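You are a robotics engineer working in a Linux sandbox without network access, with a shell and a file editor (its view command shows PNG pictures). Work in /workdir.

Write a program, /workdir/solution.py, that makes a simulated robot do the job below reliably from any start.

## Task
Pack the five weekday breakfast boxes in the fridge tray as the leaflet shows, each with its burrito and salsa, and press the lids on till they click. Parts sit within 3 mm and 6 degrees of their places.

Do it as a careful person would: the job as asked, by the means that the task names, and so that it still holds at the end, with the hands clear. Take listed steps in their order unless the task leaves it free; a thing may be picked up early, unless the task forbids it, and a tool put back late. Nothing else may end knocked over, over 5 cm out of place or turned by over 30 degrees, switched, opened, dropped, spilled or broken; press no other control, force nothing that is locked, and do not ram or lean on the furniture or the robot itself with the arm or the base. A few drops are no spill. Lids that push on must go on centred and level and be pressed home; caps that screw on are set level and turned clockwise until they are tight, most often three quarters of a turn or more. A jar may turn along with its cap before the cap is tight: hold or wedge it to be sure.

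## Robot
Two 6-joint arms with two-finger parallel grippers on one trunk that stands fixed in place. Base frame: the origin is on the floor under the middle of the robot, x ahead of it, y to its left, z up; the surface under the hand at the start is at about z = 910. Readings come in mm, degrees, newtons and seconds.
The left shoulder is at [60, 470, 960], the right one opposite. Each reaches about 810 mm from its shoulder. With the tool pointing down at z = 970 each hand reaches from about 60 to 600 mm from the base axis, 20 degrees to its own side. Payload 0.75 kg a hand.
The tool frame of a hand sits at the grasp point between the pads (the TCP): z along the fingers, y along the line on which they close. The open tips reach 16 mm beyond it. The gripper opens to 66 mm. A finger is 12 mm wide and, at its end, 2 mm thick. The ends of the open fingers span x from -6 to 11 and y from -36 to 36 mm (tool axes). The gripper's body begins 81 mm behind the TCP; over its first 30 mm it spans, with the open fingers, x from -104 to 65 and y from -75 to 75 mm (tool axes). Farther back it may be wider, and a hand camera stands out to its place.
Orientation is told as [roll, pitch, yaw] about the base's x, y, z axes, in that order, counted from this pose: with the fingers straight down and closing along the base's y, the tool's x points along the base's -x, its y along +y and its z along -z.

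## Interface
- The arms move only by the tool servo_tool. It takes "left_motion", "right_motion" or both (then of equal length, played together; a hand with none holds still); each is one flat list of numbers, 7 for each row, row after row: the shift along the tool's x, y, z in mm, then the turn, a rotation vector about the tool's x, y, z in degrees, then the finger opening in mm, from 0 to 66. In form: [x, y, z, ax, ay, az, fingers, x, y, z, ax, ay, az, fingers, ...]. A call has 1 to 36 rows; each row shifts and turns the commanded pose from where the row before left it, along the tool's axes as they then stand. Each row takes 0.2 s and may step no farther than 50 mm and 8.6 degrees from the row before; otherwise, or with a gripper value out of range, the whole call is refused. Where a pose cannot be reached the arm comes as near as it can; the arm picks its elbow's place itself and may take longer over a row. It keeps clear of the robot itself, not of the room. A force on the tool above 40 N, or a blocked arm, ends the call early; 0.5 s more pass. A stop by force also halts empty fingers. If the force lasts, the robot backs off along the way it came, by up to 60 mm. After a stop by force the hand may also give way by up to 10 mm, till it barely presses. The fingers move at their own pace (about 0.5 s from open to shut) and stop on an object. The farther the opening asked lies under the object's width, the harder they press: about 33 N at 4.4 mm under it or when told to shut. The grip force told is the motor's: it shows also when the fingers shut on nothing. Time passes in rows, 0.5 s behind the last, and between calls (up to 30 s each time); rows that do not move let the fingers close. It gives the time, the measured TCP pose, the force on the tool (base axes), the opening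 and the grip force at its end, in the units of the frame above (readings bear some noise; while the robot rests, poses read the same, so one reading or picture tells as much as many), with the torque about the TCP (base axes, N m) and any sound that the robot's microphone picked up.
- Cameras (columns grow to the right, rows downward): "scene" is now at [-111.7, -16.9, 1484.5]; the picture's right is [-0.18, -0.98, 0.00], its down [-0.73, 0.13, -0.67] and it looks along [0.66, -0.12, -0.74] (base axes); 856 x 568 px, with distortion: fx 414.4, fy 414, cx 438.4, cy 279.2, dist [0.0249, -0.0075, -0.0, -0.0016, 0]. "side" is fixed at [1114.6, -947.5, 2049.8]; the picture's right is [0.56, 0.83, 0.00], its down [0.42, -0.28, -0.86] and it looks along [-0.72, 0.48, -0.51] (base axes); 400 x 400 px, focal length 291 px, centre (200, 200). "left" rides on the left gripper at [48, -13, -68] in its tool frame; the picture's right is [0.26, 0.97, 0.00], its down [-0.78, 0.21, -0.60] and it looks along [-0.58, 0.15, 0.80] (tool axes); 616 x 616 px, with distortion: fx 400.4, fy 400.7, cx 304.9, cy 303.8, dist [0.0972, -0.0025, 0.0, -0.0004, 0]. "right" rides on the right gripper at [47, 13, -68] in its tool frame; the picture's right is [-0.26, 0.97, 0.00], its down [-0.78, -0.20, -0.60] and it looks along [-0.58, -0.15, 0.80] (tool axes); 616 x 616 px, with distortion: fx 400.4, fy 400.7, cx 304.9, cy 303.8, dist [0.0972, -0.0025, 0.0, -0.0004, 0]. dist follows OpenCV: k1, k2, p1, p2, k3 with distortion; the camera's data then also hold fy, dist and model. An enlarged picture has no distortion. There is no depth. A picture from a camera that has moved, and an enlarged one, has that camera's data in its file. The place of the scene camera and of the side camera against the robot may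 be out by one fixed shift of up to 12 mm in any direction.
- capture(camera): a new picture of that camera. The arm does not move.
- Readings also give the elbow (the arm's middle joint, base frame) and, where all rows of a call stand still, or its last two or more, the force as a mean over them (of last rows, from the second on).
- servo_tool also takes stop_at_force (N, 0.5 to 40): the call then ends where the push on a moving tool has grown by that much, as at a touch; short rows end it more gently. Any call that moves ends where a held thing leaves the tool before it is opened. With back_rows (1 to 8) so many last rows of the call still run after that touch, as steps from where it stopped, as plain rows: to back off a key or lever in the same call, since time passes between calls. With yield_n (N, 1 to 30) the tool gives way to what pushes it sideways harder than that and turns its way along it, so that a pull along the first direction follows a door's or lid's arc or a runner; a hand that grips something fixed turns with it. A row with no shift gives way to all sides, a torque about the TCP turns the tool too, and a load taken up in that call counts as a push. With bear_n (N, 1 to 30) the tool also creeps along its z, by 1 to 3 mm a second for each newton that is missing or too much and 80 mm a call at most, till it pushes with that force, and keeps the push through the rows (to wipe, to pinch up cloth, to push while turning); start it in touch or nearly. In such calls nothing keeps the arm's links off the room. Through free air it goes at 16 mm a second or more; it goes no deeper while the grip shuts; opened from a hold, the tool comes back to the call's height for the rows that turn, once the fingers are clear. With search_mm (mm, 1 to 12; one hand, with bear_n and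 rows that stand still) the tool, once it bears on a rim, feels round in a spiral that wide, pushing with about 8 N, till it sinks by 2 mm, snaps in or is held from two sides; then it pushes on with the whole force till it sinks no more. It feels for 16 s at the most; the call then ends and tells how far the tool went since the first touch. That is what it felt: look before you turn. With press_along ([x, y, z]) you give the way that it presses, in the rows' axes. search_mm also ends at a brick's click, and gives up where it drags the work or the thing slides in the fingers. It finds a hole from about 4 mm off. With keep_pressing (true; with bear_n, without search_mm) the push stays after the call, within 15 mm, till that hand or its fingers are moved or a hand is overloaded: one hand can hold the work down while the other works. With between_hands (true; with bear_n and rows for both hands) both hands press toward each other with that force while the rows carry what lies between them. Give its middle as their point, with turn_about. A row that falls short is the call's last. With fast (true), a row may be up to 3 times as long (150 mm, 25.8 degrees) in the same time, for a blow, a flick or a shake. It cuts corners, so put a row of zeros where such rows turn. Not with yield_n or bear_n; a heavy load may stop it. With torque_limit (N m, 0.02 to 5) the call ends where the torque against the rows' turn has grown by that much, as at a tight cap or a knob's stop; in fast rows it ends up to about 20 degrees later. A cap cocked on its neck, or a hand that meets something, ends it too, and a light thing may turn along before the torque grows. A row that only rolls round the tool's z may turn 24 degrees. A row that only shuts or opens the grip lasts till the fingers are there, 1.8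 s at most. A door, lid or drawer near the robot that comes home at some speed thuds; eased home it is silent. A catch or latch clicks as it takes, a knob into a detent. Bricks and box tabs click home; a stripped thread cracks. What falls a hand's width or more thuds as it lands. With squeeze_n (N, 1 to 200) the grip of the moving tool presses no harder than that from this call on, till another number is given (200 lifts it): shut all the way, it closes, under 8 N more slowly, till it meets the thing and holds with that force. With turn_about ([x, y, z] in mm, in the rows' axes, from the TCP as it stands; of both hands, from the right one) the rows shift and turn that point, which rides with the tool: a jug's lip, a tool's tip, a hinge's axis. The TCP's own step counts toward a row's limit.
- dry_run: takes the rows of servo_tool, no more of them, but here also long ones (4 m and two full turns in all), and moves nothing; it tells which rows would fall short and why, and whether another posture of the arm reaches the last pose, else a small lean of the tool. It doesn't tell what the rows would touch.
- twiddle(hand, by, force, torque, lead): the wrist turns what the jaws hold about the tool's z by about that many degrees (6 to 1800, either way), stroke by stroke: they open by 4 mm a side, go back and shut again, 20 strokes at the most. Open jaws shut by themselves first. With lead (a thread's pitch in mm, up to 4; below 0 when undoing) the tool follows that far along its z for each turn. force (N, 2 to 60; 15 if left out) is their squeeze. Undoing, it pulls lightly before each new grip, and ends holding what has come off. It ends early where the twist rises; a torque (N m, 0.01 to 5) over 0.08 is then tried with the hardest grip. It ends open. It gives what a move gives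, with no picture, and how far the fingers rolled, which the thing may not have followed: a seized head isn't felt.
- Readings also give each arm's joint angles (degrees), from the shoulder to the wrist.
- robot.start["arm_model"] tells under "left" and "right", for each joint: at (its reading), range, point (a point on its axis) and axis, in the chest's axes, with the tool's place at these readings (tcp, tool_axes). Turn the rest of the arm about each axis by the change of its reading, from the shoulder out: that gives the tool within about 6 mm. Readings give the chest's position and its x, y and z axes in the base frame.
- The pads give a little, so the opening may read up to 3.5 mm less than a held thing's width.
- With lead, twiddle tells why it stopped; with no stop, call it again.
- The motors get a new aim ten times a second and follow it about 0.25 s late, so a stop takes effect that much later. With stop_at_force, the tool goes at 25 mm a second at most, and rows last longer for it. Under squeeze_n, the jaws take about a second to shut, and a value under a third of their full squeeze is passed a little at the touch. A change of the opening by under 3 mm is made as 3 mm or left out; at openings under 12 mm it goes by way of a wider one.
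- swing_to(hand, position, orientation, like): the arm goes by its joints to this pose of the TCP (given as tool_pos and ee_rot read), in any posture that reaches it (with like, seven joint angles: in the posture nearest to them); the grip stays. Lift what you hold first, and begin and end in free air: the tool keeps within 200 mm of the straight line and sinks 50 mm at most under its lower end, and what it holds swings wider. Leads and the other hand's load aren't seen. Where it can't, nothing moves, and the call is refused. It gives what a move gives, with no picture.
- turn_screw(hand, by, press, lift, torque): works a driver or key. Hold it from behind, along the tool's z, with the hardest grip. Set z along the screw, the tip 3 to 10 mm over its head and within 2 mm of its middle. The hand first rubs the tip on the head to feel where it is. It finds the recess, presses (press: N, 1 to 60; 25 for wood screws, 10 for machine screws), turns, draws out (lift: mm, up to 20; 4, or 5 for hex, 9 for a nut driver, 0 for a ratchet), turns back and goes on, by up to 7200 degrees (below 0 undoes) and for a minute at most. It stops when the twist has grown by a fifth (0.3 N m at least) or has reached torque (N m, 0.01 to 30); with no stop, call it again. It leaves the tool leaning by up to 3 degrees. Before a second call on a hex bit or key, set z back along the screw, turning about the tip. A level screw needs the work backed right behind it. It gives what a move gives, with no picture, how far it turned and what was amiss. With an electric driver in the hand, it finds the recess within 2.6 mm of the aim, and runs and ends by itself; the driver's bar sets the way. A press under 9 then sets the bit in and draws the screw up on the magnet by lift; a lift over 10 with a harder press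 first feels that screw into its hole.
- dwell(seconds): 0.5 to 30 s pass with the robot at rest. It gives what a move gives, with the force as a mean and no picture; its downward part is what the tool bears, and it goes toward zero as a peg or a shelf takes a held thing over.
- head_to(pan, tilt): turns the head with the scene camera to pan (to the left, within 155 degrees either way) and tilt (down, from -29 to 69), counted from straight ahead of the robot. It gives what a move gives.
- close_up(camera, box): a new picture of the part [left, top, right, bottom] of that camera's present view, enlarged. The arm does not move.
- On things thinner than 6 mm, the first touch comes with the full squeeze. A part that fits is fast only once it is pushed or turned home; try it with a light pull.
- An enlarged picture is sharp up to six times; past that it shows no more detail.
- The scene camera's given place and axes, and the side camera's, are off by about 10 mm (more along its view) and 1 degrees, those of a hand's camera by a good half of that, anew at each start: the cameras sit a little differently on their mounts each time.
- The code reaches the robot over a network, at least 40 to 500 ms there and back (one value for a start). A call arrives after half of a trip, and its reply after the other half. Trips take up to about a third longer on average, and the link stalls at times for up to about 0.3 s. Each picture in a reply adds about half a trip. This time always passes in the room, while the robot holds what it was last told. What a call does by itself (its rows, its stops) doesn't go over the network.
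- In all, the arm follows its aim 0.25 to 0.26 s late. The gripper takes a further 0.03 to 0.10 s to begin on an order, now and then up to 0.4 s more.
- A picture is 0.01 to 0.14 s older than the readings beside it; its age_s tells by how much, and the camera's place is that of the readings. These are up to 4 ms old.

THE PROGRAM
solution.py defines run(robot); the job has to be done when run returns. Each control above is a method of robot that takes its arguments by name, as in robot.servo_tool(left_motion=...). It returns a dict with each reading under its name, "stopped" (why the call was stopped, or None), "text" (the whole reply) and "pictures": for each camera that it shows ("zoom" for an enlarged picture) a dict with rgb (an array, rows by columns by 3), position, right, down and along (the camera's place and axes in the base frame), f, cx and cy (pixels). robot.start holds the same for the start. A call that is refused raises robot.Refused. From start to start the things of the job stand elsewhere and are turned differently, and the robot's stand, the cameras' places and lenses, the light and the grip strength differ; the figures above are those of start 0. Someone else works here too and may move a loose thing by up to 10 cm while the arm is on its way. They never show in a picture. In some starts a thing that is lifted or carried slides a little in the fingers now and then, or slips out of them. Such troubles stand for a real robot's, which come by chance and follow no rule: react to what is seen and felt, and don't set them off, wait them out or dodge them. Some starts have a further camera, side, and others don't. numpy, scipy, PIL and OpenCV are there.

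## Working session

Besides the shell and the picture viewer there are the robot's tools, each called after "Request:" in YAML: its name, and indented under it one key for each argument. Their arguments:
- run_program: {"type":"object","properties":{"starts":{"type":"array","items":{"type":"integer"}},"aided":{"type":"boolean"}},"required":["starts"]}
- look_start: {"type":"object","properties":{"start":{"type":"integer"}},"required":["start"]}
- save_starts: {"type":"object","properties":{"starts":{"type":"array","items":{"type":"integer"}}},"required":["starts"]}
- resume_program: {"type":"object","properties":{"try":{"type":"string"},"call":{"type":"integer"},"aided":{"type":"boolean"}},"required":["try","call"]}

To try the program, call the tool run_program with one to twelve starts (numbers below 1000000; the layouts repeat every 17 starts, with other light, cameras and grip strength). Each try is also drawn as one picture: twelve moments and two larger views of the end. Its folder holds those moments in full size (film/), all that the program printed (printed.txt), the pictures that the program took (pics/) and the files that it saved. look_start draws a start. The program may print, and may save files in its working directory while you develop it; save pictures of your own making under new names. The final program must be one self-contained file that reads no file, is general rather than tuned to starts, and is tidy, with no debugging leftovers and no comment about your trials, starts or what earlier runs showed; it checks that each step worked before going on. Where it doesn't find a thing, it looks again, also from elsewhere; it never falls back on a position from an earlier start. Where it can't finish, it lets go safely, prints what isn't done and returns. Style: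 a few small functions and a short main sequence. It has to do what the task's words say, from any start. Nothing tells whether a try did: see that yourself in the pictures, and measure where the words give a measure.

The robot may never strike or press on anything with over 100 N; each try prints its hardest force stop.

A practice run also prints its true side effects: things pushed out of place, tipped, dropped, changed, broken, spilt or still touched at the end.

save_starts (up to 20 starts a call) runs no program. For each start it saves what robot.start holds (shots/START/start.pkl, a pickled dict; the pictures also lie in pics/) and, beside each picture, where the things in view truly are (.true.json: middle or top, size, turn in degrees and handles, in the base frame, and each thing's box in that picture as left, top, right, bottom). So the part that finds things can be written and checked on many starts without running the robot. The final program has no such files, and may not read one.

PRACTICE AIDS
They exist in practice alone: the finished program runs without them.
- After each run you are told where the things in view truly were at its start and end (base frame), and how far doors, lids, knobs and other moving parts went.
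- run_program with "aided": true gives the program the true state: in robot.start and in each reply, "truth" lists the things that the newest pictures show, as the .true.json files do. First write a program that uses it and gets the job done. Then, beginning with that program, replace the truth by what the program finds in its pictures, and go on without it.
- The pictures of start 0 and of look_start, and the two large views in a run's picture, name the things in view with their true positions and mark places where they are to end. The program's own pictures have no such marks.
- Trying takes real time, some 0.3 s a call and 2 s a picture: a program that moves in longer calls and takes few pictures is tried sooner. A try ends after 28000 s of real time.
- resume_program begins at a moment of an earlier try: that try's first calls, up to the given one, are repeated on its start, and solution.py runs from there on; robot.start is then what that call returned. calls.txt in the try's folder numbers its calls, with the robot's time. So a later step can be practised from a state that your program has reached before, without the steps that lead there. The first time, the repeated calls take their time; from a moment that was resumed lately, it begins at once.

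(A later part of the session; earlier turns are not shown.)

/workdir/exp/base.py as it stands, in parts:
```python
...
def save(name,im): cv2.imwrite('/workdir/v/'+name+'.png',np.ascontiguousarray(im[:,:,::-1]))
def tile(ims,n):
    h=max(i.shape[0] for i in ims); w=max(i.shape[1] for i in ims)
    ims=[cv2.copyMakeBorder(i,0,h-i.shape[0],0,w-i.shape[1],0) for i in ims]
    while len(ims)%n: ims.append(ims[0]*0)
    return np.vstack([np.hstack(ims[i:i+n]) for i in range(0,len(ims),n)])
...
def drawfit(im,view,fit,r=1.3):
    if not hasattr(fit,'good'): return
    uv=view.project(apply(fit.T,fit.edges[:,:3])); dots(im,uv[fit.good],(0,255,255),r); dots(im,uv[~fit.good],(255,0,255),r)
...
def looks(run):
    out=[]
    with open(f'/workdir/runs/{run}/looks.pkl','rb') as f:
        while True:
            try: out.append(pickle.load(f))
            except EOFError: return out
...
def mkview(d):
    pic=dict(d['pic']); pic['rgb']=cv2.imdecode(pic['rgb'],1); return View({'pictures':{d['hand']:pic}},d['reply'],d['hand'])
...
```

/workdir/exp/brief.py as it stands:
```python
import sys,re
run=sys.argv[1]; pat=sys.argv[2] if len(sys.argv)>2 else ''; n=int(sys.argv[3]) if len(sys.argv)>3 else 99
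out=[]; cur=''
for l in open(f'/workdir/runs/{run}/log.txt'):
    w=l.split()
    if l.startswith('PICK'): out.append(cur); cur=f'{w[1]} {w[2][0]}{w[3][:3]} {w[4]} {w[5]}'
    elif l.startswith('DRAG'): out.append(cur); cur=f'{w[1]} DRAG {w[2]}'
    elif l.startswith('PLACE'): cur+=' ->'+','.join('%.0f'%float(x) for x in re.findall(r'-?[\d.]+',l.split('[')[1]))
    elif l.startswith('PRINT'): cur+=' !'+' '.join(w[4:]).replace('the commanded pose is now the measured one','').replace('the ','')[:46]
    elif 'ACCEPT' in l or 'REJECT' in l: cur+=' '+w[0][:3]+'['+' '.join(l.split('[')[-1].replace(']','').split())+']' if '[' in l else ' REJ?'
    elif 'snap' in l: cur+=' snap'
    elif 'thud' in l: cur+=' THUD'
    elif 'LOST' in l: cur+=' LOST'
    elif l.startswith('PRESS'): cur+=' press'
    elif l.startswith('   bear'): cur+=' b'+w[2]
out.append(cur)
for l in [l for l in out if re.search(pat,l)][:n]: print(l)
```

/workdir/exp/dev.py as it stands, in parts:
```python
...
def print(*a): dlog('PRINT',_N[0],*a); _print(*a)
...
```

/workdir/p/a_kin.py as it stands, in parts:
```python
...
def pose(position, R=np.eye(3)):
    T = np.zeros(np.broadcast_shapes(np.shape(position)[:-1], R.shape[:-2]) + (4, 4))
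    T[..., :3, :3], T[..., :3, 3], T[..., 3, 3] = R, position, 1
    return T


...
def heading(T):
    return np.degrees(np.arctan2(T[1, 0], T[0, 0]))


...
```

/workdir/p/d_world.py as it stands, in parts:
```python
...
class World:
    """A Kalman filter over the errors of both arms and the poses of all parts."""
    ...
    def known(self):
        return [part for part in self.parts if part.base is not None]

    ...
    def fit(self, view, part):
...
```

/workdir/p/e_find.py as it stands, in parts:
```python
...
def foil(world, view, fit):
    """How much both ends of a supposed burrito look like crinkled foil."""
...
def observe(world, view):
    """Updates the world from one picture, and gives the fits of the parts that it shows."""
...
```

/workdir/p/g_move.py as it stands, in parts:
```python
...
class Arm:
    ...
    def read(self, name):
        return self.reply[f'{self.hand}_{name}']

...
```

```bash
cd /workdir; cat runs/031_start3/log.txt | cut -c1-170 | head -120; cat runs/031_start3/printed.txt
```

```text
  look 2 l t=3  +red box +green box +blue box
  look 4 r t=12  +red cup +red cup +green cup +green cup +clear lid +clear lid
SURVEY 4 6
  look 7 l t=24  +red burrito +green burrito +red burrito +clear lid
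  look 10 l t=34 rbur:1.00/64 gbur:1.00/56 clid:0.96/26 +grey tray +green burrito +red burrito
  look 14 r t=54 gtra:1.00/66 gbur:0.85/53 rbur:0.94/36
PRINT 14 red burrito 12 0 the red burrito has moved
   fingers 15 55 -> 55.1 0.1 3.7s
  look 21 r t=75 gtra:1.00/26 rbur:0.87/62 gbur:0.97/34
   settle 21 0.2 n 0 d=530
   settle 22 0.6 n 0 d=530
   stroke 24 0 0.3 n 2 [ 0.  -1.   0.   0.1 -1.   0.2] F [0.2, -0.2, -2.1]
   ~ 25 bur[368, -1, 931][1, 0, 0]
   fingers 25 0 -> 39.5 16.1 2.3s
  look 28 r t=93 rbur:0.78/37 held [ 0.4 -0.3 -0.9 -0.3  0.4  0.5] op 39.5
   ~ 29 bur[367, -1, 931][-1, 0, 0]
   stroke 29 1 -0.2 n 1 [-0.3 -1.3 -0.5 -0.4 -0.9  0.5] F [0.8, 2.8, -0.6]
   ~ 30 bur[368, -1, 931][1, 0, 0]
   fingers 30 55 -> 54.7 0.0 1.6s
PRINT 32 red burrito [365.  -4.] 16 low (39.5, 16.1) (39.5, 15.5)
  look 35 r t=109 gtra:1.00/33 rbur:0.95/60 gbur:0.97/34
   settle 36 0.8 n 1 d=532
   settle 37 0.4 n 0 d=532
   stroke 39 0 1.0 n 2 [-0.3 -0.1  0.  -0.1 -0.   0. ] F [0.9, 4.8, -0.1]
   ~ 40 bur[367, 5, 930][-1, 6, -1]
   ! 40 servo_tool stopped in row 2 (right hand): the held thing left the tool; the commanded pose is now the measured one ['stopped in row 2 (right hand): the held thing
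PRINT 40 red burrito 16 1 stopped in row 2 (right hand): the held thing left the tool; the commanded pose is now the measured one
   ~ 41 bur[367, 7, 931][0, 2, 1]
   fingers 43 55 -> 55.1 0.1 4.7s
  look 49 l t=145 gtra:1.00/20 rbur:0.94/51 gbur:0.90/62 rbur:0.96/25
   settle 50 1.1 n 1 d=480
   settle 51 0.6 n 0 d=480
   stroke 53 0 -0.4 n 2 [ 0.5 -0.3 -0.   0.2 -0.3  0.1] F [-0.1, 1.3, -1.9]
   fingers 54 0 -> 39.5 17.8 2.2s
  look 57 l t=166 rbur:0.82/34 rbur:0.91/35 held [ 0. -0.  0. -0. -0. -0.] op 39.5
   stroke 58 1 -0.8 n 1 [ 0.9 -0.4  0.8  0.8 -0.2 -0.8] F [0.6, -2.7, -0.6]
   fingers 59 55 -> 55.5 0.1 1.6s
PRINT 61 green burrito [349.  68.] 22 low (39.5, 17.8) (39.5, 18.9)
  look 64 l t=183 gtra:1.00/30 rbur:0.96/49 gbur:0.84/62 rbur:0.90/30
   settle 64 0.8 n 0 d=481
   settle 66 0.9 n 1 d=481
   stroke 67 0 0.9 n 1 [-0.1 -0.5  0.   0.  -0.5 -0.2] F [-0.5, -1.2, 1.0]
   ~ 68 bur[352, 64, 930][2, -8, -1]
   ! 68 servo_tool stopped in row 2 (left hand): the held thing left the tool; the commanded pose is now the measured one ['stopped in row 2 (left hand): the held thing l
PRINT 68 green burrito 22 1 stopped in row 2 (left hand): the held thing left the tool; the commanded pose is now the measured one
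   ~ 69 bur[352, 65, 931][0, 1, 1]
   fingers 71 55 -> 55.5 0.1 3.9s
  look 77 l t=217 rbox:0.97/30 gbur:0.81/58 rbur:0.98/58
   settle 78 1.2 n 1 d=524
   settle 79 0.9 n 0 d=524
   stroke 80 0 -0.8 n 1 [ 1.   0.6 -0.   0.9  0.6 -0.1] F [-1.5, 0.3, -0.9]
   ~ 81 bur[353, 147, 931][-1, 0, 0]
   fingers 81 0 -> 36.1 28.8 1.7s
  look 84 l t=236 gbur:0.82/40 rbur:0.71/34 held [ 0.3  2.   0.3  0.1 -0.8 -1.2] op 36.1
   stroke 85 1 0.8 n 1 [ 0.8  0.8  0.7  0.9  0.4 -0.7] F [-0.1, -0.6, -3.0]
   fingers 86 55 -> 55.1 0.0 1.7s
PRINT 88 red burrito [354. 144.] 33 low (36.1, 28.8) (36.1, 27.8)
  look 92 l t=262 gtra:1.00/34 rbur:0.66/62
   settle 93 1.4 n 1 d=438
   settle 94 0.6 n 0 d=438
   stroke 95 0 0.2 n 1 [0.5 0.3 0.  0.5 0.3 0.4] F [1.1, -1.5, 0.1]
   ~ 96 bur[357, 135, 930][4, -12, -1]
   fingers 96 0 -> 0.0 25.7 2.0s
   ~ 97 bur[357, 135, 931][0, 0, 1]
  look 99 l t=279 gtra:1.00/21 gbur:0.83/24 held [-0.  0.  0. -0. -0. -0.] op 0.0
   ~ 100 bur[359, 133, 930][2, -2, -1]
   ~ 102 bur[360, 132, 930][1, -1, 0]
   ~ 103 bur[361, 132, 930][1, 0, 0]
   stroke 103 1 8.8 n 4 [ 6.8 -7.2  1.2  6.2 -4.5 -1.2] F [-3.3, 1.4, 15.9]
   ~ 104 bur[352, 64, 931][0, -1, 0]
   fingers 104 55 -> 54.7 0.1 1.9s
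   ~ 105 bur[369, 111, 931][0, 0, 1]
PRINT 106 red burrito [352. 142.] 33 high (0.0, 25.7) (0.0, 26.0)
  grey tray 544.6 -77.0 909.8 -0.0  None
  red box 430.0 287.6 910.1 -92.2  None
  orange box ?  None
  yellow box ?  None
  green box 341.2 375.7 910.0 -97.6  None
  blue box 534.1 297.8 909.9 -101.4  None
  red burrito 366.4 3.6 909.6 7.1  None
  green burrito 351.1 61.4 909.6 3.1  None
  red burrito 352.1 142.2 909.7 12.9  None
  green burrito 364.7 -137.0 910.0 7.8  None
  red burrito 329.7 -90.2 910.0 -0.4  None
  red cup 429.6 -344.6 910.0 -0.0  None
  red cup 326.2 -205.8 910.0 0.1  None
  green cup 304.4 -368.6 910.0 -0.0  None
  green cup 332.1 -292.5 910.0 -0.0  None
  red cup ?  None
  clear lid 532.6 -413.3 909.9 88.6  None
  clear lid 441.0 -482.0 910.0 88.2  None
  clear lid 553.8 103.0 911.0 -0.5  None
  clear lid ?  None
  clear lid ?  None
red burrito 12 0 the red burrito has moved
red burrito [365.  -4.] 16 low (39.5, 16.1) (39.5, 15.5)
red burrito 16 1 stopped in row 2 (right hand): the held thing left the tool; the commanded pose is now the measured one
green burrito [349.  68.] 22 low (39.5, 17.8) (39.5, 18.9)
green burrito 22 1 stopped in row 2 (left hand): the held thing left the tool; the commanded pose is now the measured one
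red burrito [354. 144.] 33 low (36.1, 28.8) (36.1, 27.8)
red burrito [352. 142.] 33 high (0.0, 25.7) (0.0, 26.0)
```

```bash
cd /workdir && cat > /tmp/t.py <<'E'
exec(open('/workdir/exp/base.py').read())
L=looks('031_start3'); W=World(); ims=[]
for d in L[:5]:
    v=mkview(d); k=W.known(); observe(W,v); im=cv2.imdecode(d['pic']['rgb'],1)
    for p in W.known():
        if p not in k:
            f=W.fit(v,p); drawfit(im,v,f,2); print(d['n'],p,W.pose(p)[:3,3],round(heading(W.pose(p))),'%.2f/%d share %.2f'%(f.match,f.seen,f.share), foil(W,v,f) if p.kind=='burrito' else '')
    ims.append(im)
save('a',tile(ims[2:5],3))
E
python3 /tmp/t.py
```

```text
2 red box [430.04 275.69 910.02] -92 1.00/66 share 0.62 
2 green box [339.74 363.07 909.97] -97 0.95/106 share 1.00 
2 blue box [534.92 286.8  909.99] -101 1.00/91 share 0.86 
4 red cup [ 437.9  -337.05  910.01] 0 1.00/48 share 1.00 
4 red cup [ 330.81 -200.21  910.  ] 0 1.00/48 share 1.00 
4 green cup [ 312.61 -364.64  909.99] 0 1.00/48 share 1.00 
4 green cup [ 338.63 -287.39  910.  ] 0 1.00/48 share 1.00 
4 clear lid [ 544.31 -403.31  909.98] 90 1.00/67 share 0.70 
4 clear lid [ 452.77 -474.82  910.  ] 89 0.99/72 share 0.75 
7 red burrito [354.63 -19.38 909.95] 8 0.94/64 share 1.00 0.03238084
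7 green burrito [337.28  53.34 909.97] 3 0.95/60 share 1.00 0.03731851
7 red burrito [340.18 127.08 909.92] 14 0.98/50 share 0.78 0.03533918
7 clear lid [538.52  90.91 910.2 ] 0 0.95/79 share 0.82 
10 grey tray [ 513.25 -104.85  909.75] -3 0.98/103 share 0.26 
10 green burrito [ 331.28 -156.87  909.97] 6 1.00/66 share 1.00 0.021095369
10 red burrito [329.66 -90.18 910.01] 0 1.00/64 share 1.00 0.040569607
```

View /workdir/v/a.png

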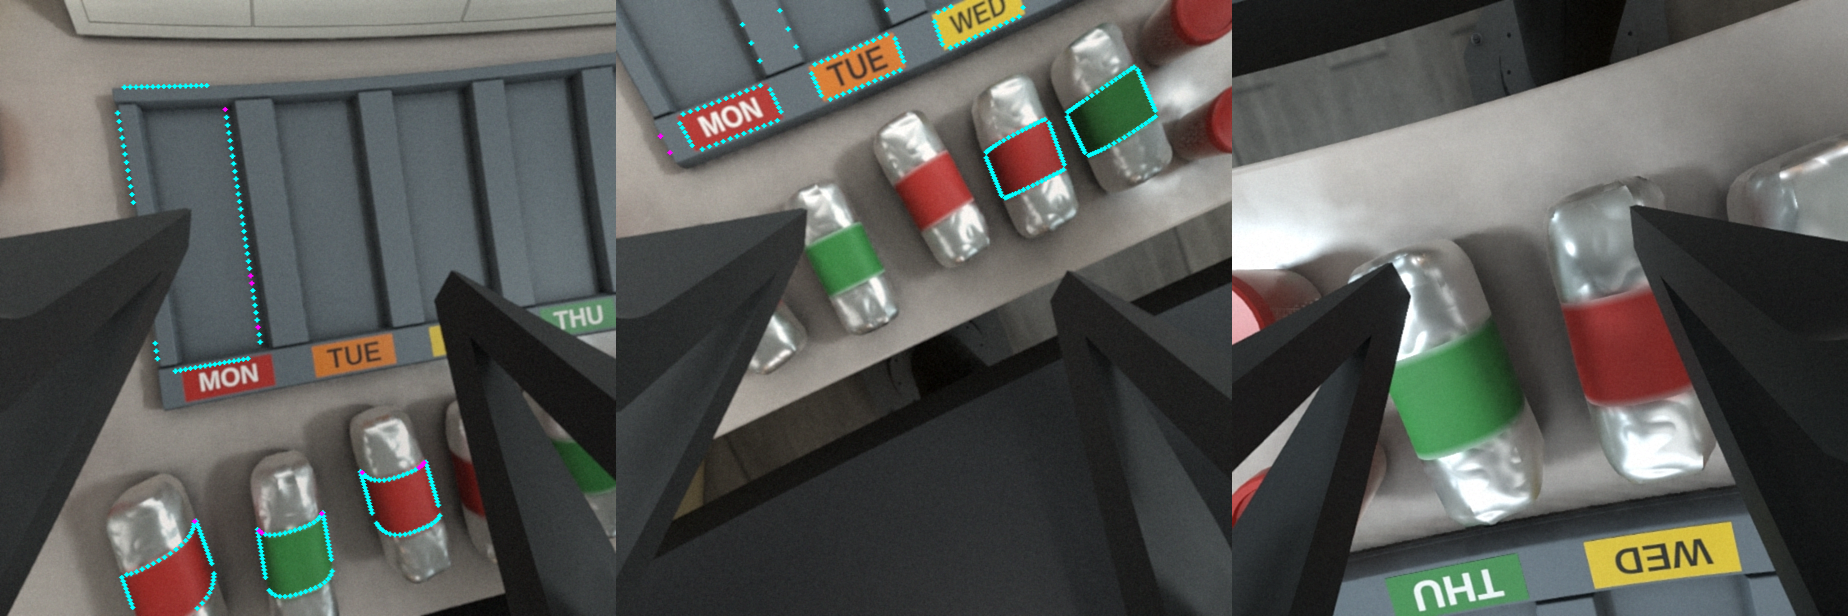

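```bash
cd /workdir && for r in runs/0[1-3]*; do [ -f $r/log.txt ] && python3 - $r <<'E'
import sys,re
cur=''; n=0; ev=[]
for l in open(sys.argv[1]+'/log.txt'):
    if l.startswith('PICK'): cur=l.split(); n+=1
    if cur and 'burrito' not in cur:
        if l.startswith('   !') and 'left the tool' in l: ev.append(f'{cur[1]} {cur[3]} {cur[-1]} OUT@'+l.split()[1]+' row'+l.split()[6])
    if cur and 'held [' in l:
        v=[float(x) for x in re.findall(r'-?[\d.]+',l.split('held [')[1].split(']')[0])]
        if max(map(abs,v[:3]))>3.5 or max(map(abs,v[3:]))>4: ev.append(f'{cur[1]} {cur[3]} {cur[-1]} slid@{l.split()[1]} {v}')
if n>2: print(sys.argv[1][5:],n,'picks',*ev[:8],sep='\n    ' if ev else ' ')
E
done
```

```text
017_start0
    14
    picks
    336 burrito L-15/46 slid@346 [-9.4, 0.0, -6.4, -0.3, 16.5, 0.0]
    336 burrito L-15/46 slid@351 [-3.9, 1.2, -4.7, 1.1, 9.3, 1.0]
017_start2
    15
    picks
    73 box L30/35 OUT@80 row14
    131 box Lp81/35 slid@141 [4.7, 1.7, -9.6, -7.9, -5.1, -1.6]
    155 box Lp-81/51 slid@162 [-1.7, 0.8, -4.5, 0.2, 3.2, 0.7]
    238 burrito R0/28 slid@252 [3.3, -0.2, -0.7, -0.4, -4.5, 0.3]
    302 burrito R-15/46 slid@312 [-24.3, 3.3, -8.4, -0.3, 40.6, 0.5]
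017_start4
    22
    picks
    165 box Lp-56/35 slid@173 [0.1, -3.9, 0.1, -2.8, 0.2, 0.1]
    312 burrito R0/35 slid@325 [-6.0, -2.4, -1.6, -0.5, 9.0, -1.2]
    312 burrito R0/35 slid@329 [3.3, 0.1, 0.3, 0.1, -5.3, 0.7]
018_start4 3 picks
020_start4 3 picks
028_start4
    7
    picks
    705 lid R45/46 slid@716 [-1.4, 2.7, 4.0, 0.1, -0.3, 2.5]
030_start18
    47
    picks
    1123 cup L0/41 slid@1138 [-2.1, -0.1, -0.3, 0.1, 5.0, -0.2]
    1175 cup L0/28 slid@1186 [-1.2, 2.5, -0.1, 4.2, 1.6, 0.0]
030_start20
    90
    picks
    121 box Lp-81/46 slid@133 [-2.3, 1.2, -4.8, 1.3, 3.7, 1.0]
    235 burrito R3/28 slid@246 [8.2, -1.2, 0.6, -0.5, -12.6, 1.6]
    430 burrito R3/41 slid@443 [6.5, -0.1, -5.2, -0.0, -6.9, -0.2]
    599 burrito R3/35 slid@610 [4.6, 0.5, -4.0, -0.6, -5.8, -2.2]
    676 burrito R3/28 slid@686 [-2.0, 0.6, -1.0, 0.3, 4.2, -0.4]
    724 burrito R3/41 slid@735 [8.5, 0.4, -5.0, -0.1, -9.9, 1.1]
    913 burrito R3/20 slid@926 [-1.9, 0.1, 0.2, 0.3, 4.1, 0.4]
    982 burrito R3/35 slid@993 [-2.5, -0.2, -0.2, -0.3, 4.3, -0.2]
030_start22
    61
    picks
    104 box R-15/35 OUT@114 row7
    176 box L-30/35 slid@194 [-4.0, -0.4, 0.3, 0.3, 6.4, -0.3]
    256 box L-15/35 slid@273 [-10.2, -1.0, -0.8, -1.3, 18.1, 0.7]
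    324 box L-45/28 slid@338 [-7.0, 0.2, -8.2, 0.1, 11.7, 0.2]
    939 box Lp81/51 slid@951 [2.7, 4.2, -8.0, -2.0, -6.4, -3.0]
    1120 burrito R3/41 slid@1128 [-2.0, -1.1, -3.7, 0.3, 4.4, 1.4]
    1379 burrito L3/46 slid@1393 [13.4, -0.4, -2.6, -0.5, -18.9, 0.9]
    1791 cup R0/28 OUT@1798 row9
030_start25
    27
    picks
    79 box Lp-81/46 slid@88 [0.3, -3.0, -8.0, -1.4, 4.4, -1.1]
030_start27
    81
    picks
    582 burrito R3/46 slid@597 [4.7, 0.2, -1.4, 0.1, -6.5, 0.2]
    1058 burrito R3/35 slid@1069 [9.2, -0.2, 4.5, 0.0, -15.8, -1.1]
    1923 lid R-30/28 slid@1944 [-2.1, -4.8, -4.9, -0.2, 4.6, -0.9]
    1923 lid R-30/28 slid@1948 [-3.1, -0.4, -6.9, 0.8, 3.5, -1.0]
030_start28
    40
    picks
    134 box Lp-81/46 slid@143 [-0.9, -4.4, -7.3, -0.8, 4.3, -1.4]
    326 burrito R3/51 slid@336 [-1.6, -0.3, -3.8, 0.1, 2.0, 0.2]
    485 burrito L3/55 slid@510 [6.1, -1.1, -3.8, 0.5, -5.4, -0.4]
030_start31
    39
    picks
    376 burrito L3/51 slid@392 [10.3, -1.4, -5.6, -0.0, -10.3, -2.0]
    738 lid R-45/46 slid@756 [-8.5, -0.4, -1.4, -0.4, 0.2, -0.2]
    894 lid L-30/35 slid@907 [-1.7, -2.1, 3.8, -0.9, -0.8, -0.3]
    927 lid L-30/28 slid@940 [5.2, 2.0, -9.7, 3.7, -1.9, 2.4]
030_start32
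    72
    picks
    144 box Lp-81/55 slid@152 [-2.3, -2.0, -4.1, -1.4, 2.6, -1.1]
    164 box Lp-81/46 slid@174 [-1.3, 0.8, -3.7, 1.2, 2.3, 0.6]
    188 box Lp-81/28 slid@197 [-0.6, 0.7, -4.6, 1.2, 2.5, 0.4]
    423 burrito R3/35 slid@434 [3.5, 0.5, -0.9, -0.2, -4.5, -0.5]
    540 burrito R3/41 slid@556 [1.7, 0.0, 22.0, 0.4, -1.1, 1.1]
    630 burrito R3/41 slid@646 [3.1, 0.4, 20.1, 0.2, -4.3, 1.6]
    677 burrito R3/41 slid@693 [-4.4, -0.3, 22.6, -0.4, 6.3, 0.1]
    702 burrito R3/28 slid@716 [-2.4, 0.1, 0.6, 0.5, 5.1, 0.9]
```

```bash
cd /workdir && grep -n "left the tool" runs/030_start22/log.txt | head -2 | cut -c1-100; n=$(grep -n "left the tool" runs/030_start22/log.txt | head -1 | cut -d: -f1); sed -n "$((n-14)),$((n+14))p" runs/030_start22/log.txt | cut -c1-170
```

```text
83:   ! 114 servo_tool stopped in row 7 (right hand): the held thing left the tool; the commanded po
84:TROUBLE in pick stopped in row 7 (right hand): the held thing left the tool; the commanded pose i
   settle 98 0.8 n 0 d=572
   stroke 99 -0.5 1.9 n 1 [-1.  -1.  -0.4 -1.3 -1.   0.4] F [-3.3, 2.0, -1.1]
   fingers 100 61.0 -> 61.2 0.1 1.2s
  look 103 l t=252 gtra:0.97/190 gbox:1.00/106
   result [-1.2  0.9  0.1 -0.   0.2 -0.1]
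ADVANCE 103
PICK 104 green box (501,-20,925,90) R-15/35
  look 107 r t=270 gtra:1.00/76 gbox:1.00/93
   settle 108 1.3 n 1 d=562
   settle 111 1.1 n 2 d=562
   stroke 112 0 -0.4 n 1 [ 0.1 -1.1 -0.   0.1 -1.1  0.1] F [-5.4, -3.2, -2.8]
   ~ 113 box[504, -16, 941][1, 0, 0]
   fingers 113 0 -> 56.6 22.7 1.3s
   ~ 114 box[503, -31, 941][-1, -15, 0]
   ! 114 servo_tool stopped in row 7 (right hand): the held thing left the tool; the commanded pose is now the measured one ['stopped in row 7 (right hand): the held thin
TROUBLE in pick stopped in row 7 (right hand): the held thing left the tool; the commanded pose is now the measured one
PRINT 114 Trying again: stopped in row 7 (right hand): the held thing left the tool; the commanded pose is now the measured one
RECOVER 114 
   fingers 117 5.0 -> 6.1 0.2 3.0s
INSPECT 119 [498.9 -48.6]
  look 121 r t=294 gtra:0.85/254 rbox:1.00/60 obox:1.00/25 rbur:1.00/32 gbur:1.00/22 rbur:0.98/66 rbur:0.96/47
ADVANCE 121
PICK 122 yellow box (773,267,910,-136) Lp81/41
  look 124 l t=307 ybox:1.00/35
   settle 124 1.4 n 0 d=591
   settle 126 0.6 n 1 d=591
   stroke 127 0 0.4 n 1 [ 1.8 -0.8  0.   1.9 -0.9 -0. ] F [6.3, -1.6, 2.4]
   ~ 128 box[772, 275, 926][-1, 2, 0]
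   fingers 128 0 -> 2.5 33.0 1.1s
```

```bash
cd /workdir && n=$(grep -n "left the tool" runs/017_start2/log.txt | head -1 | cut -d: -f1); sed -n "$((n-7)),$((n+7))p" runs/017_start2/log.txt | cut -c1-170; echo; n=$(grep -n "! 1798" runs/030_start22/log.txt | head -1 | cut -d: -f1); sed -n "$((n-7)),$((n+10))p" runs/030_start22/log.txt | cut -c1-170; python3 exp/brief.py 030_start22 . 14 | cut -c1-170
```

```text
   result [-0.5  0.2  0.3  0.3 -0.2  0.2]
ADVANCE 72 box [3, 2, 1, 0]
PICK 73 green box (321,349,910,-79) L30/35
  look 76 l t=191 rbox:0.98/52 gbox:1.00/66
   settle 77 0.8 n 1 d=423
   stroke 78 0 0.0 n 1 [-0.6 -0.7  0.  -0.6 -0.7 -0.2] F [0.1, -0.8, -0.7]
   fingers 79 0 -> 56.6 23.5 1.5s
   ! 80 servo_tool stopped in row 14 (left hand): the held thing left the tool; the commanded pose is now the measured one ['stopped in row 14 (left hand): the held thing
TROUBLE in pick stopped in row 14 (left hand): the held thing left the tool; the commanded pose is now the measured one
RECOVER 80 
   settle 83 1.4 n 0 d=424
   stroke 84 1 0.8 n 1 [-0.3 -1.7  0.4  0.2 -1.6 -0.4] F [-0.5, 1.2, 0.2]
   fingers 85 5.0 -> 6.1 0.1 1.2s
INSPECT 87 [328.4 306. ]
  look 89 l t=223 rbox:1.00/77 rbur:1.00/35 +green box

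   settle 1795 0.3 n 1 d=397
   ! 1796 servo_tool None ['stops so far: 1, the hardest at 63 N']
   stroke 1796 0 0.7 n 1 [ 0.3 -0.3  0.   0.3 -0.3 -0.2] F [0.6, 0.1, -0.2]
   ~ 1797 cup[404, -213, 930][2, 1, 0]
   ! 1797 servo_tool None ['stops so far: 1, the hardest at 63 N']
   fingers 1797 0 -> 41.4 9.6 2.2s
   ~ 1798 cup[391, -217, 930][-13, -4, 0]
   ! 1798 servo_tool stopped in row 9 (right hand): the held thing left the tool; the commanded pose is now the measured one ['stops so far: 1, the hardest at 63 N', 'sto
TROUBLE in pick stopped in row 9 (right hand): the held thing left the tool; the commanded pose is now the measured one
PRINT 1798 Trying again: stopped in row 9 (right hand): the held thing left the tool; the commanded pose is now the measured one
RECOVER 1798 
   ! 1799 servo_tool None ['stops so far: 1, the hardest at 63 N']
   ! 1800 swing_to None ['stops so far: 1, the hardest at 63 N']
   ! 1801 servo_tool None ['stops so far: 1, the hardest at 63 N']
   settle 1801 1.2 n 0 d=398
   ! 1802 servo_tool None ['stops so far: 1, the hardest at 63 N']
   ~ 1803 cup[392, -216, 931][1, 1, 1]
   ! 1803 servo_tool None ['stops so far: 1, the hardest at 63 N']
29 bbox (513,309,910,-89) L30/28 ->502,24,925,90
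56 bbox (502,23,925,90) R-45/35 ->549,-235,916,0 ACC[0.3 -0.8 0.5 0.1]
82 gbox (346,301,910,-81) L30/35 ->502,-19,925,90
104 gbox (501,-20,925,90) R-15/35 !stopped in row 7 (right hand): held thing left
122 ybox (773,267,910,-136) Lp81/41 !yellow box has slipped
139 obox (605,286,910,-92) L-45/35 ->550,24,916,0 !orange box does not go down
176 obox (605,283,910,-92) L-30/35 ->550,24,916,0 !orange box does not go down
214 obox (604,283,910,-92) L-60/35 ->550,24,916,0 !orange box does not go down
256 obox (602,280,910,-92) L-15/35 ->550,24,916,0 !stopped in row 4 (left hand): force on tool pa
286 obox (602,281,910,-92) L-60/28 ->550,24,916,0 !orange box does not go down
324 obox (600,280,910,-91) L-45/28 ->550,24,916,0 ACC[-0.5 -0.8 0.8 0.1]
350 rbox (435,288,910,-90) L0/35 ->550,110,916,0 ACC[-1. -0.4 0.2 -0.]
384 ybox (773,267,910,-136) Lp81/51 !yellow box has slipped
416 ybox (774,267,910,-137) Lp81/46 !yellow box has slipped
```

```bash
cd /workdir && for s in 18 20 27 31 32; do echo == $s; python3 exp/brief.py 030_start$s 'box|cup|lid|DRAG' 32 | cut -c1-210; done
```

```text
== 18
29 bbox (580,382,910,72) L0/35 ->502,28,925,90
54 bbox (502,29,925,90) R-30/41 ->551,-144,916,0 ACC[0.4 1. 0.4 0.3]
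80 gbox (344,386,910,78) Lp-81/35 ->551,-58,916,0 ACC[-0.1 0.6 0.3 -0.3]
106 ybox (767,305,910,2) Lp-56/41 ->551,28,916,0 ACC[1.7 0.6 0.5 0.3]
128 obox (698,446,910,104) Lp-31/35 ->550,114,916,0 ACC[1.1 -1.2 0.6 -0.]
150 rbox (442,407,910,-89) L0/28 ->550,200,916,0 ACC[1.5 -0.8 0.3 -0.]
1043 rcup (459,-226,910,-3) R0/28 ->496,-145,919,1 ACC[0. 1. 0.3 0.4]
1066 gcup (389,-227,910,-2) R0/35 ->495,-58,919,0 ACC[-1.2 0.5 0. -0.5]
1093 gcup (322,-218,910,-10) R0/35 ->495,28,919,1 ACC[-0.4 0.3 -0. -0.2]
1123 rcup (401,-130,910,-48) L0/41 ->494,113,919,0 REJ[0.9 1.8 0. 0.2]
1150 rcup (496,115,919,20) L0/28 ->494,113,919,0 REJ[1.2 2. -0.1 0.3]
1175 rcup (496,115,919,71) L0/28 ->494,113,919,1 ACC[0.7 1. -0. 0.2] ACC[0.7 1.1 -0.5 -0.4] ACC[0. 1.3 0.6 0.3]
1202 clid (536,-326,910,89) R-30/28 ->553,-146,944,1 press snap b8 ACC[-0.2 -1. -0. 0.1] ACC[-1.4 0.6 0.2 0.5]
1235 clid (652,-304,910,88) R-30/46 ->552,-57,943,0 press b8 b15 snap b25 ACC[-1.3 -0.2 -0.6 -0.1] ACC[-0.2 0.4 0. -0.4]
1271 clid (445,-377,909,91) R-60/46 ->553,29,943,1 !clear lid does not go down ACC[-1.5 -0.3 -0.6 -0.1] REJ[0.5 0.8 0. -0.3]
1311 gcup (497,29,919,-70) L0/35 ->496,28,919,1 ACC[-0.9 -0.5 -0. -0.1] ACC[-1.6 -0.3 -0.7 -0.1] ACC[-0.9 -0.3 0. -0.2]
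1342 clid (444,-378,910,91) R-45/46 ->553,29,943,1 press snap
1382 clid (334,-357,910,80) R-30/28 ->350,0,910,90 ACC[-1.4 0.5 -0.4 -0.4] ACC[0.6 1.3 0.1 0.]
1411 clid (352,-1,909,-91) L-30/28 ->552,113,943,1 press b8 b15 snap b25 !MON burrito, MON cup, MON lid
== 20
29 bbox (533,303,910,-101) L0/41 ->507,12,925,90
50 bbox (508,12,925,90) R-30/41 ->556,-246,916,0 ACC[1.2 1.2 0.3 0.2]
75 gbox (339,379,910,-97) L15/41 ->507,12,925,90
98 gbox (506,11,925,90) R-30/35 ->556,-160,916,0 ACC[-0.4 0.4 0.3 0.4]
121 ybox (768,274,910,35) Lp-81/46 ->556,-74,916,0 ACC[1. -1.1 0.2 -0.7]
149 obox (631,294,910,-94) Lp-56/41 ->555,12,915,0 ACC[0.7 -0.2 0.4 -0.1]
170 rbox (428,291,910,-92) L0/35 ->555,98,915,0 ACC[0.4 -0.7 0.3 0.1]
== 27
30 bbox (521,315,910,-86) L-15/41 ->502,14,925,90
51 bbox (504,14,925,90) R-30/35 ->550,-245,916,0 ACC[0.9 -0.4 0.3 0.2]
80 gbox (346,329,910,-95) L15/35 ->502,14,925,90
105 gbox (501,14,925,90) R-30/35 ->550,-158,916,0 ACC[0.8 0.2 0.3 -0.2]
131 ybox (710,257,910,98) Lp81/35 !yellow box has slipped
153 ybox (714,256,910,99) Lp81/41 !yellow box has slipped
172 ybox (714,258,910,99) Lp81/35 !yellow box has slipped
189 ybox (713,258,910,100) Lp81/41 !yellow box has slipped
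209 ybox (713,258,910,101) Lp81/46 !yellow box has slipped
228 ybox (714,259,910,103) Lp81/28 !yellow box has slipped
252 ybox (715,258,910,103) Lp81/35 !yellow box has slipped
269 ybox (712,260,910,103) Lp81/41 !yellow box has slipped
288 ybox (711,263,910,104) Lp81/51 !yellow box has slipped
308 ybox (710,265,910,104) Lp81/28 !yellow box has slipped
328 ybox (710,263,910,104) Lp81/46 !yellow box has slipped
346 ybox (711,263,910,105) Lp81/28 !yellow box has slipped
364 ybox (710,265,910,105) Lp81/51 !yellow box has slipped
386 ybox (709,264,910,106) Lp81/35 !yellow box has slipped
407 ybox (711,266,910,107) L60/51 ->502,-29,925,90
441 ybox (503,-32,924,90) R-15/35 ->550,-72,916,0 ACC[1. 0.3 -0.3 0.4]
464 obox (608,306,910,-95) L-45/35 ->550,14,916,0 ACC[0.7 -0.6 -0. -0.1]
488 rbox (432,309,910,-89) L0/35 ->550,100,916,0 ACC[-0.2 0.1 0.3 0.1]
1821 rcup (401,-223,910,148) R0/28 LOST ->494,-244,919,0 ACC[0.2 0.1 0.4 -0.4]
1845 gcup (322,-308,910,6) R0/35 ->494,-71,918,0 ACC[0.5 -1.5 0.1 -0.3]
1866 rcup (319,-232,909,-1) R0/51 ->494,100,918,0 ACC[1.3 -0.4 0.7 -0.4] ACC[-0.9 1. -0.3 0.9] ACC[-0.1 -0. 1. -0.3]
1890 clid (534,-398,910,94) R-30/28 ->551,-244,943,0 press b8 b15 b25 snap ACC[-1.3 0.2 -0.5 2.3] ACC[0.4 -1.7 0.1 0.4]
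1923 clid (635,-414,910,93) R-30/28 ->552,-70,943,0 press b8 b15 b25 !fingers did not get down at clear lid LOST LOST REJ? REJ[4. 3.4 0.1 -0.4] LOST
2045 clid (436,-505,910,94) R-30/35 ->350,40,910,90 ACC[-1.2 0.9 -0.3 0.] ACC[1.2 -0.8 0.7 -0.2]
2073 clid (350,40,910,90) L-30/28 ->551,99,943,-1 press snap b8 !TUE burrito, WED burrito, THU burrito, TUE cup
== 31
29 bbox (532,270,910,-90) L-15/35 LOST !blue box has moved
36 bbox (516,347,910,-91) L-15/41 ->515,9,925,90
58 bbox (515,9,925,90) R-45/35 ->562,-250,916,0 ACC[0.3 0.1 0.2 0.]
84 gbox (356,322,910,-91) L45/35 ->515,8,925,90
108 gbox (516,8,924,89) R-45/35 ->562,-164,916,0 ACC[0.3 0.1 0.1 0.5]
135 ybox (773,259,910,20) Lp-56/46 ->545,8,925,-60
162 ybox (546,7,925,-58) Rp-31/41 ->563,-78,916,-1 ACC[-0.8 -0.1 0.3 -0.4]
184 obox (625,274,910,-93) L-60/35 ->564,8,916,-1 ACC[-0.1 0.3 0.6 0.4]
209 rbox (441,315,910,-86) L0/35 ->565,94,915,-1 ACC[-0.4 -0.2 0.3 0.]
457 rcup (405,-220,910,0) R0/28 ->505,-250,919,-1 ACC[-0.5 -0.2 -0.3 -0.1]
478 gcup (340,-274,910,0) R0/28 ->506,-164,919,0 REJ[1.8 -1.1 0.2 -0.5]
502 gcup (508,-166,919,-150) R0/28 ->506,-164,919,0 REJ[2. -2.1 0.1 0.4]
524 gcup (508,-167,919,-171) R0/35 ->506,-164,919,0 ACC[0.1 0.5 0.1 -0.2]
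545 gcup (356,-342,910,0) R0/35 ->506,-78,919,-1 ACC[0.2 -1.4 -0.2 -0.3]
569 rcup (311,-213,910,-1) R0/35 ->508,8,918,0 ACC[0.6 -0.5 0.2 0.1]
593 rcup (457,-344,910,0) R0/51 ->509,94,918,-1 ACC[0.5 1.5 0.4 0.2] ACC[-0.9 0.2 -0.1 -0.3] ACC[-1. -0.3 0.5 -0.1]
618 clid (548,-430,910,87) R-30/28 ->562,-250,944,-1 press b8 b15 b25 snap ACC[-1.5 0.5 -0.4 0.8] ACC[0.2 0.5 0.2 -0.2]
659 clid (426,-479,910,87) R-30/28 ->563,-164,943,0 press snap b8 ACC[0. -0.6 -0.5 0.7] ACC[0.1 -1.4 0. -0.2]
686 clid (334,-473,910,91) R-30/35 ->563,-79,943,-1 press snap b8
716 DRAG (675,-440,910,87) ACC[-0.9 0.3 -0.1 -1.] ACC[0.8 -0.2 0.3 0.3]
738 clid (597,-432,910,79) R-45/46 ->563,8,943,-1 !clear lid does not go down ACC[-0.9 0.2 0.4 -1.] REJ[4. 1.2 0.5 -0.1]
780 rcup (512,10,919,60) L0/35 ->508,9,918,0 ACC[0.2 -0.5 0.1 -0.2] ACC[-0.8 0.3 0.7 -1.2] ACC[0.5 -0.4 0.3 -0.2]
804 clid (595,-433,910,78) R-60/46 ->564,9,943,0 press b8 b15 b25 snap
841 DRAG (785,-418,910,76)
864 clid (721,-398,910,61) R-30/46 ->385,40,910,90 ACC[0.4 -0.5 0.2 -0.1] ACC[0.2 1.3 0.7 0.1]
894 clid (385,41,909,90) L-30/35 ->565,94,942,0 !clear lid does not go down ACC[0.2 -0.4 0.1 -0.1] ACC[0.6 0.6 0.9 0.2]
927 clid (385,42,910,92) L-30/28 ->566,93,943,0 press b8 b15 b25 !a lid did not click ACC[0.3 -0.4 0.4 0.2] REJ[3.2 1.3 1.1 -0.2]
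976 rcup (513,95,920,70) L0/35 ->510,94,918,-1 ACC[-0.5 0.5 -0. 0.1] ACC[0.4 -0.3 0.3 0.] ACC[-0.6 0.6 0.2 0.1]
998 clid (381,34,910,92) L-30/41 ->567,93,943,-1 !clear lid has slipped ACC[0.3 -0.3 0.4 0.2] ACC[-0.6 0.6 0.3 0.1]
1022 clid (382,35,910,93) L-45/28 ->567,93,943,-1 press snap b8 !boxes are packed and their lids have clicked.
== 32
29 bbox (527,284,910,-88) L0/41 ->514,-34,925,91
51 bbox (514,-35,924,91) R-15/35 ->564,-249,916,1 ACC[0.2 -0.6 -0.4 0.]
79 gbox (329,307,910,-85) L60/35 ->514,-34,925,90
102 gbox (514,-34,925,90) R-15/35 ->563,-163,916,0 ACC[-0.2 -0.9 0.4 -0.]
127 obox (671,261,910,-108) Lp81/35 !orange box has slipped
144 ybox (809,262,910,-76) Lp-81/55 ->440,440,910,180
164 ybox (440,438,910,-179) Lp-81/46 ->563,-76,916,0 ACC[0.4 -1.3 0.2 -0.5]
188 rbox (423,298,910,-95) Lp-81/28 ->562,96,916,0 ACC[-0.9 -0.4 -0.1 -0.5]
217 obox (674,259,910,-109) Lp81/41 !orange box has slipped
242 obox (674,258,910,-110) Lp81/41 !orange box has slipped
271 obox (675,259,910,-111) Lp-81/41 ->520,280,910,-60
299 obox (523,280,910,-57) L-60/35 ->562,10,916,0 ACC[0.6 -1.2 0.4 0.3]
1739 rcup (407,-210,910,1) R0/28 ->508,-249,919,0 ACC[-1. 0.9 0.3 0.]
1762 gcup (406,-272,910,44) R0/28 ->506,-77,919,0 REJ[1.7 0.8 -0.1 0.3]
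1785 gcup (508,-77,919,120) R0/35 ->506,-77,919,0 ACC[1.3 0.3 -0.2 0.]
1807 rcup (315,-204,910,7) R0/51 LOST ->505,96,918,0 ACC[-0.5 -0.2 0.2 0.2] REJ[-0.9 2.9 -0.7 -0.1] ACC[-1.1 1.3 0.6 0.]
1862 clid (619,-404,911,89) R-30/35 ->563,-78,943,0 !clear lid does not get over its place REJ[-1.4 2.4 -0.5 2.7] REJ[3.5 -5.6 -0.2 0.5]
2163 clid (626,-402,910,95) R45/35 ->350,-40,910,90 ACC[-0.8 1.2 -0.3 -0.6] ACC[-0.7 -0.5 0.2 0.2]
2215 clid (349,-38,910,90) L-30/35 ->562,96,943,0 press b8 b15 b25 snap !TUE burrito, WED burrito, THU burrito, FRI bur
```

```bash
cd /workdir && show(){ awk -v a="PICK $2 " -v n=$3 'index($0,a)==1{f=1} f&&n-->0' runs/030_start$1/log.txt | grep -v "^  look" | cut -c1-150; echo; }; show 18 1271 26; show 28 1140 24; show 31 738 24;  show 31 894 24
```

```text
PICK 1271 clear lid (445,-377,909,91) R-60/46
   settle 1276 1.5 n 2 d=424
   settle 1279 0.5 n 2 d=424
   stroke 1280 0 -0.7 n 1 [-0.6 -0.3 -0.  -0.6 -0.1 -0.3] F [-1.4, 1.1, -1.1]
   fingers 1281 0 -> 54.9 13.0 1.6s
PLACE 1283 clear lid [552.6  28.8 943.1] 1
   settle 1289 0.6 n 3 d=580
   stroke 1290 12 1.5 n 1 [-1.4  0.  -0.  -1.3 -1.4  0. ] F [-0.5, -0.6, -1.5]
   settle 1291 0.5 n 1 d=580
   ~ 1294 cup[499, 27, 940][1, 0, 0]
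   stroke 1295 -0.5 11.2 n 4 [ 1.6  2.9  1.5  1.6  1.9 -1.5] F [1.1, 2.6, 5.7]
TROUBLE in place the clear lid does not go down
PRINT 1295 Trying again: the clear lid does not go down
RECOVER 1295 
   settle 1301 0.9 n 4 d=426
   stroke 1302 1 -0.2 n 1 [-0.7 -0.6  0.3 -0.3 -0.6 -0.3] F [0.0, -0.5, 1.3]
   fingers 1303 62.4 -> 62.4 0.1 1.3s
INSPECT 1305 [ 445.1 -452.2]
ADVANCE 1307
REVIEW 1307 2
   ACCEPT red burrito 2 [0.4 0.4 0.  0.1] [-1.5 -0.3 -0.6 -0.1]

PICK 1140 clear lid (349,1,909,-90) L-30/28
   settle 1150 1.7 n 7 d=468
   settle 1155 0.6 n 4 d=468
   stroke 1157 0 -0.7 n 2 [ 0.5  0.1 -0.   0.5  0.1 -0.1] F [0.1, -0.4, -0.5]
   fingers 1158 0 -> 54.7 14.6 1.6s
PLACE 1160 clear lid [550.9  98.3 941.9] 0
   settle 1170 4.6 n 7 d=552
   ~ 1171 cup[501, 99, 940][1, 0, 0]
   stroke 1171 12 4.5 n 1 [ 5.6  5.4  1.   5.8 -2.1 -1. ] F [4.6, -4.7, 0.0]
   ~ 1172 cup[499, 100, 941][-2, 1, 1]
   ~ 1173 box[555, 99, 932][-2, 1, 0] bur[580, 98, 941][-2, 1, 0] cup[497, 100, 941][-2, 0, 0]
   ~ 1174 box[556, 98, 932][1, -1, 0] bur[581, 96, 941][1, -2, 0] cup[498, 100, 940][1, 0, -1]
   ~ 1175 box[554, 100, 932][-2, 2, 0] bur[579, 99, 941][-2, 3, 0] cup[495, 104, 940][-3, 4, 0]
   ~ 1176 box[554, 99, 932][0, -1, 0] bur[579, 98, 941][0, -1, 0] cup[496, 101, 940][1, -3, 0]
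   ~ 1177 box[554, 100, 932][0, 1, 0] bur[579, 99, 941][0, 1, 0] cup[495, 102, 940][-1, 1, 0]
   settle 1177 1.1 n 6 d=552
   ~ 1178 box[555, 99, 932][1, -1, 0] bur[580, 98, 941][1, -1, 0] cup[496, 101, 940][1, -1, 0]
   ~ 1179 box[556, 99, 932][1, 0, 0] bur[581, 97, 941][1, -1, 0] cup[497, 100, 940][1, -1, 0]
   ~ 1180 box[556, 98, 932][0, -1, 0] cup[498, 100, 940][1, 0, 0]
   ~ 1181 box[557, 98, 932][1, 0, 0] bur[581, 96, 941][0, -1, 0] cup[499, 100, 940][1, 0, 0]
   stroke 1181 -0.5 8.1 n 4 [ 5.2 -1.1  0.7  5.2 -2.  -0.7] F [-4.1, 4.9, 12.5]

PICK 738 clear lid (597,-432,910,79) R-45/46
   settle 744 0.6 n 3 d=535
   settle 745 0.8 n 0 d=535
   stroke 749 0 2.9 n 4 [-1.3 -0.1  0.  -1.4 -0.4  0.3] F [0.6, -0.2, -1.3]
   fingers 750 0 -> 54.2 13.7 1.5s
PLACE 752 clear lid [562.8   7.6 942.6] -1
   settle 757 0.8 n 1 d=593
   ~ 758 cup[499, 12, 940][1, 0, 0]
   stroke 758 12 -4.0 n 1 [-0.4 -1.2 -0.1 -0.4 -0.1  0.1] F [-1.3, -2.5, 0.5]
   ~ 759 cup[499, 13, 940][0, 1, 0] box[554, 13, 932][1, 1, 0] bur[579, 13, 941][1, 1, 0]
   ~ 761 cup[499, 12, 941][0, -1, 1]
   settle 761 0.4 n 3 d=593
   ~ 762 cup[502, 14, 942][3, 2, 1]
   ~ 764 cup[503, 14, 941][1, 0, -1] box[555, 14, 932][1, 1, 0] bur[580, 14, 941][1, 1, 0]
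   ~ 765 cup[503, 15, 942][0, 1, 1]
   stroke 765 -0.5 8.0 n 4 [ 1.6  2.   2.   1.6  2.  -2. ] F [-5.1, -6.8, 11.6]
TROUBLE in place the clear lid does not go down
PRINT 765 Trying again: the clear lid does not go down
RECOVER 765 
   ~ 766 bur[579, -161, 941][0, -2, 0] cup[499, -161, 940][1, -1, 0] box[555, -161, 932][0, -1, 0] box[557, -244, 932][1, 0, 0]

PICK 894 clear lid (385,41,909,90) L-30/35
   settle 897 1.2 n 0 d=444
   settle 899 1.1 n 1 d=444
   stroke 900 0 0.3 n 1 [0.1 0.4 0.  0.1 0.4 0.4] F [2.5, -2.9, -0.2]
   fingers 901 0 -> 54.7 14.7 1.5s
PLACE 903 clear lid [565.2  93.6 942.5] 0
   settle 909 0.8 n 2 d=533
   stroke 910 12 4.2 n 1 [ 0.1 -0.1 -0.   0.1 -1.   0. ] F [-3.1, 3.7, -1.3]
   settle 911 0.8 n 1 d=533
   ~ 912 box[555, 98, 932][0, -1, 0] bur[581, 98, 941][0, -1, 0]
   ~ 913 box[557, 97, 932][2, -1, 0] bur[583, 97, 941][2, -1, 0] cup[501, 99, 940][2, -1, 0]
   ~ 914 cup[501, 98, 940][0, -1, 0]
   ~ 915 cup[501, 97, 940][0, -1, 0]
   stroke 915 -0.5 7.0 n 4 [ 4.  -1.8 -1.3  3.9 -3.9  1.3] F [0.5, -1.4, 11.0]
TROUBLE in place the clear lid does not go down
PRINT 915 Trying again: the clear lid does not go down
RECOVER 915 
   ~ 916 box[556, 97, 932][-1, 0, 0] bur[582, 97, 941][-1, 0, 0] cup[500, 98, 940][-1, 1, 0]
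   settle 918 2.0 n 1 d=445
   stroke 919 1 -1.0 n 1 [-1.5 -0.1 -0.7  1.7 -0.1  0.7] F [0.0, 0.3, 1.0]
```

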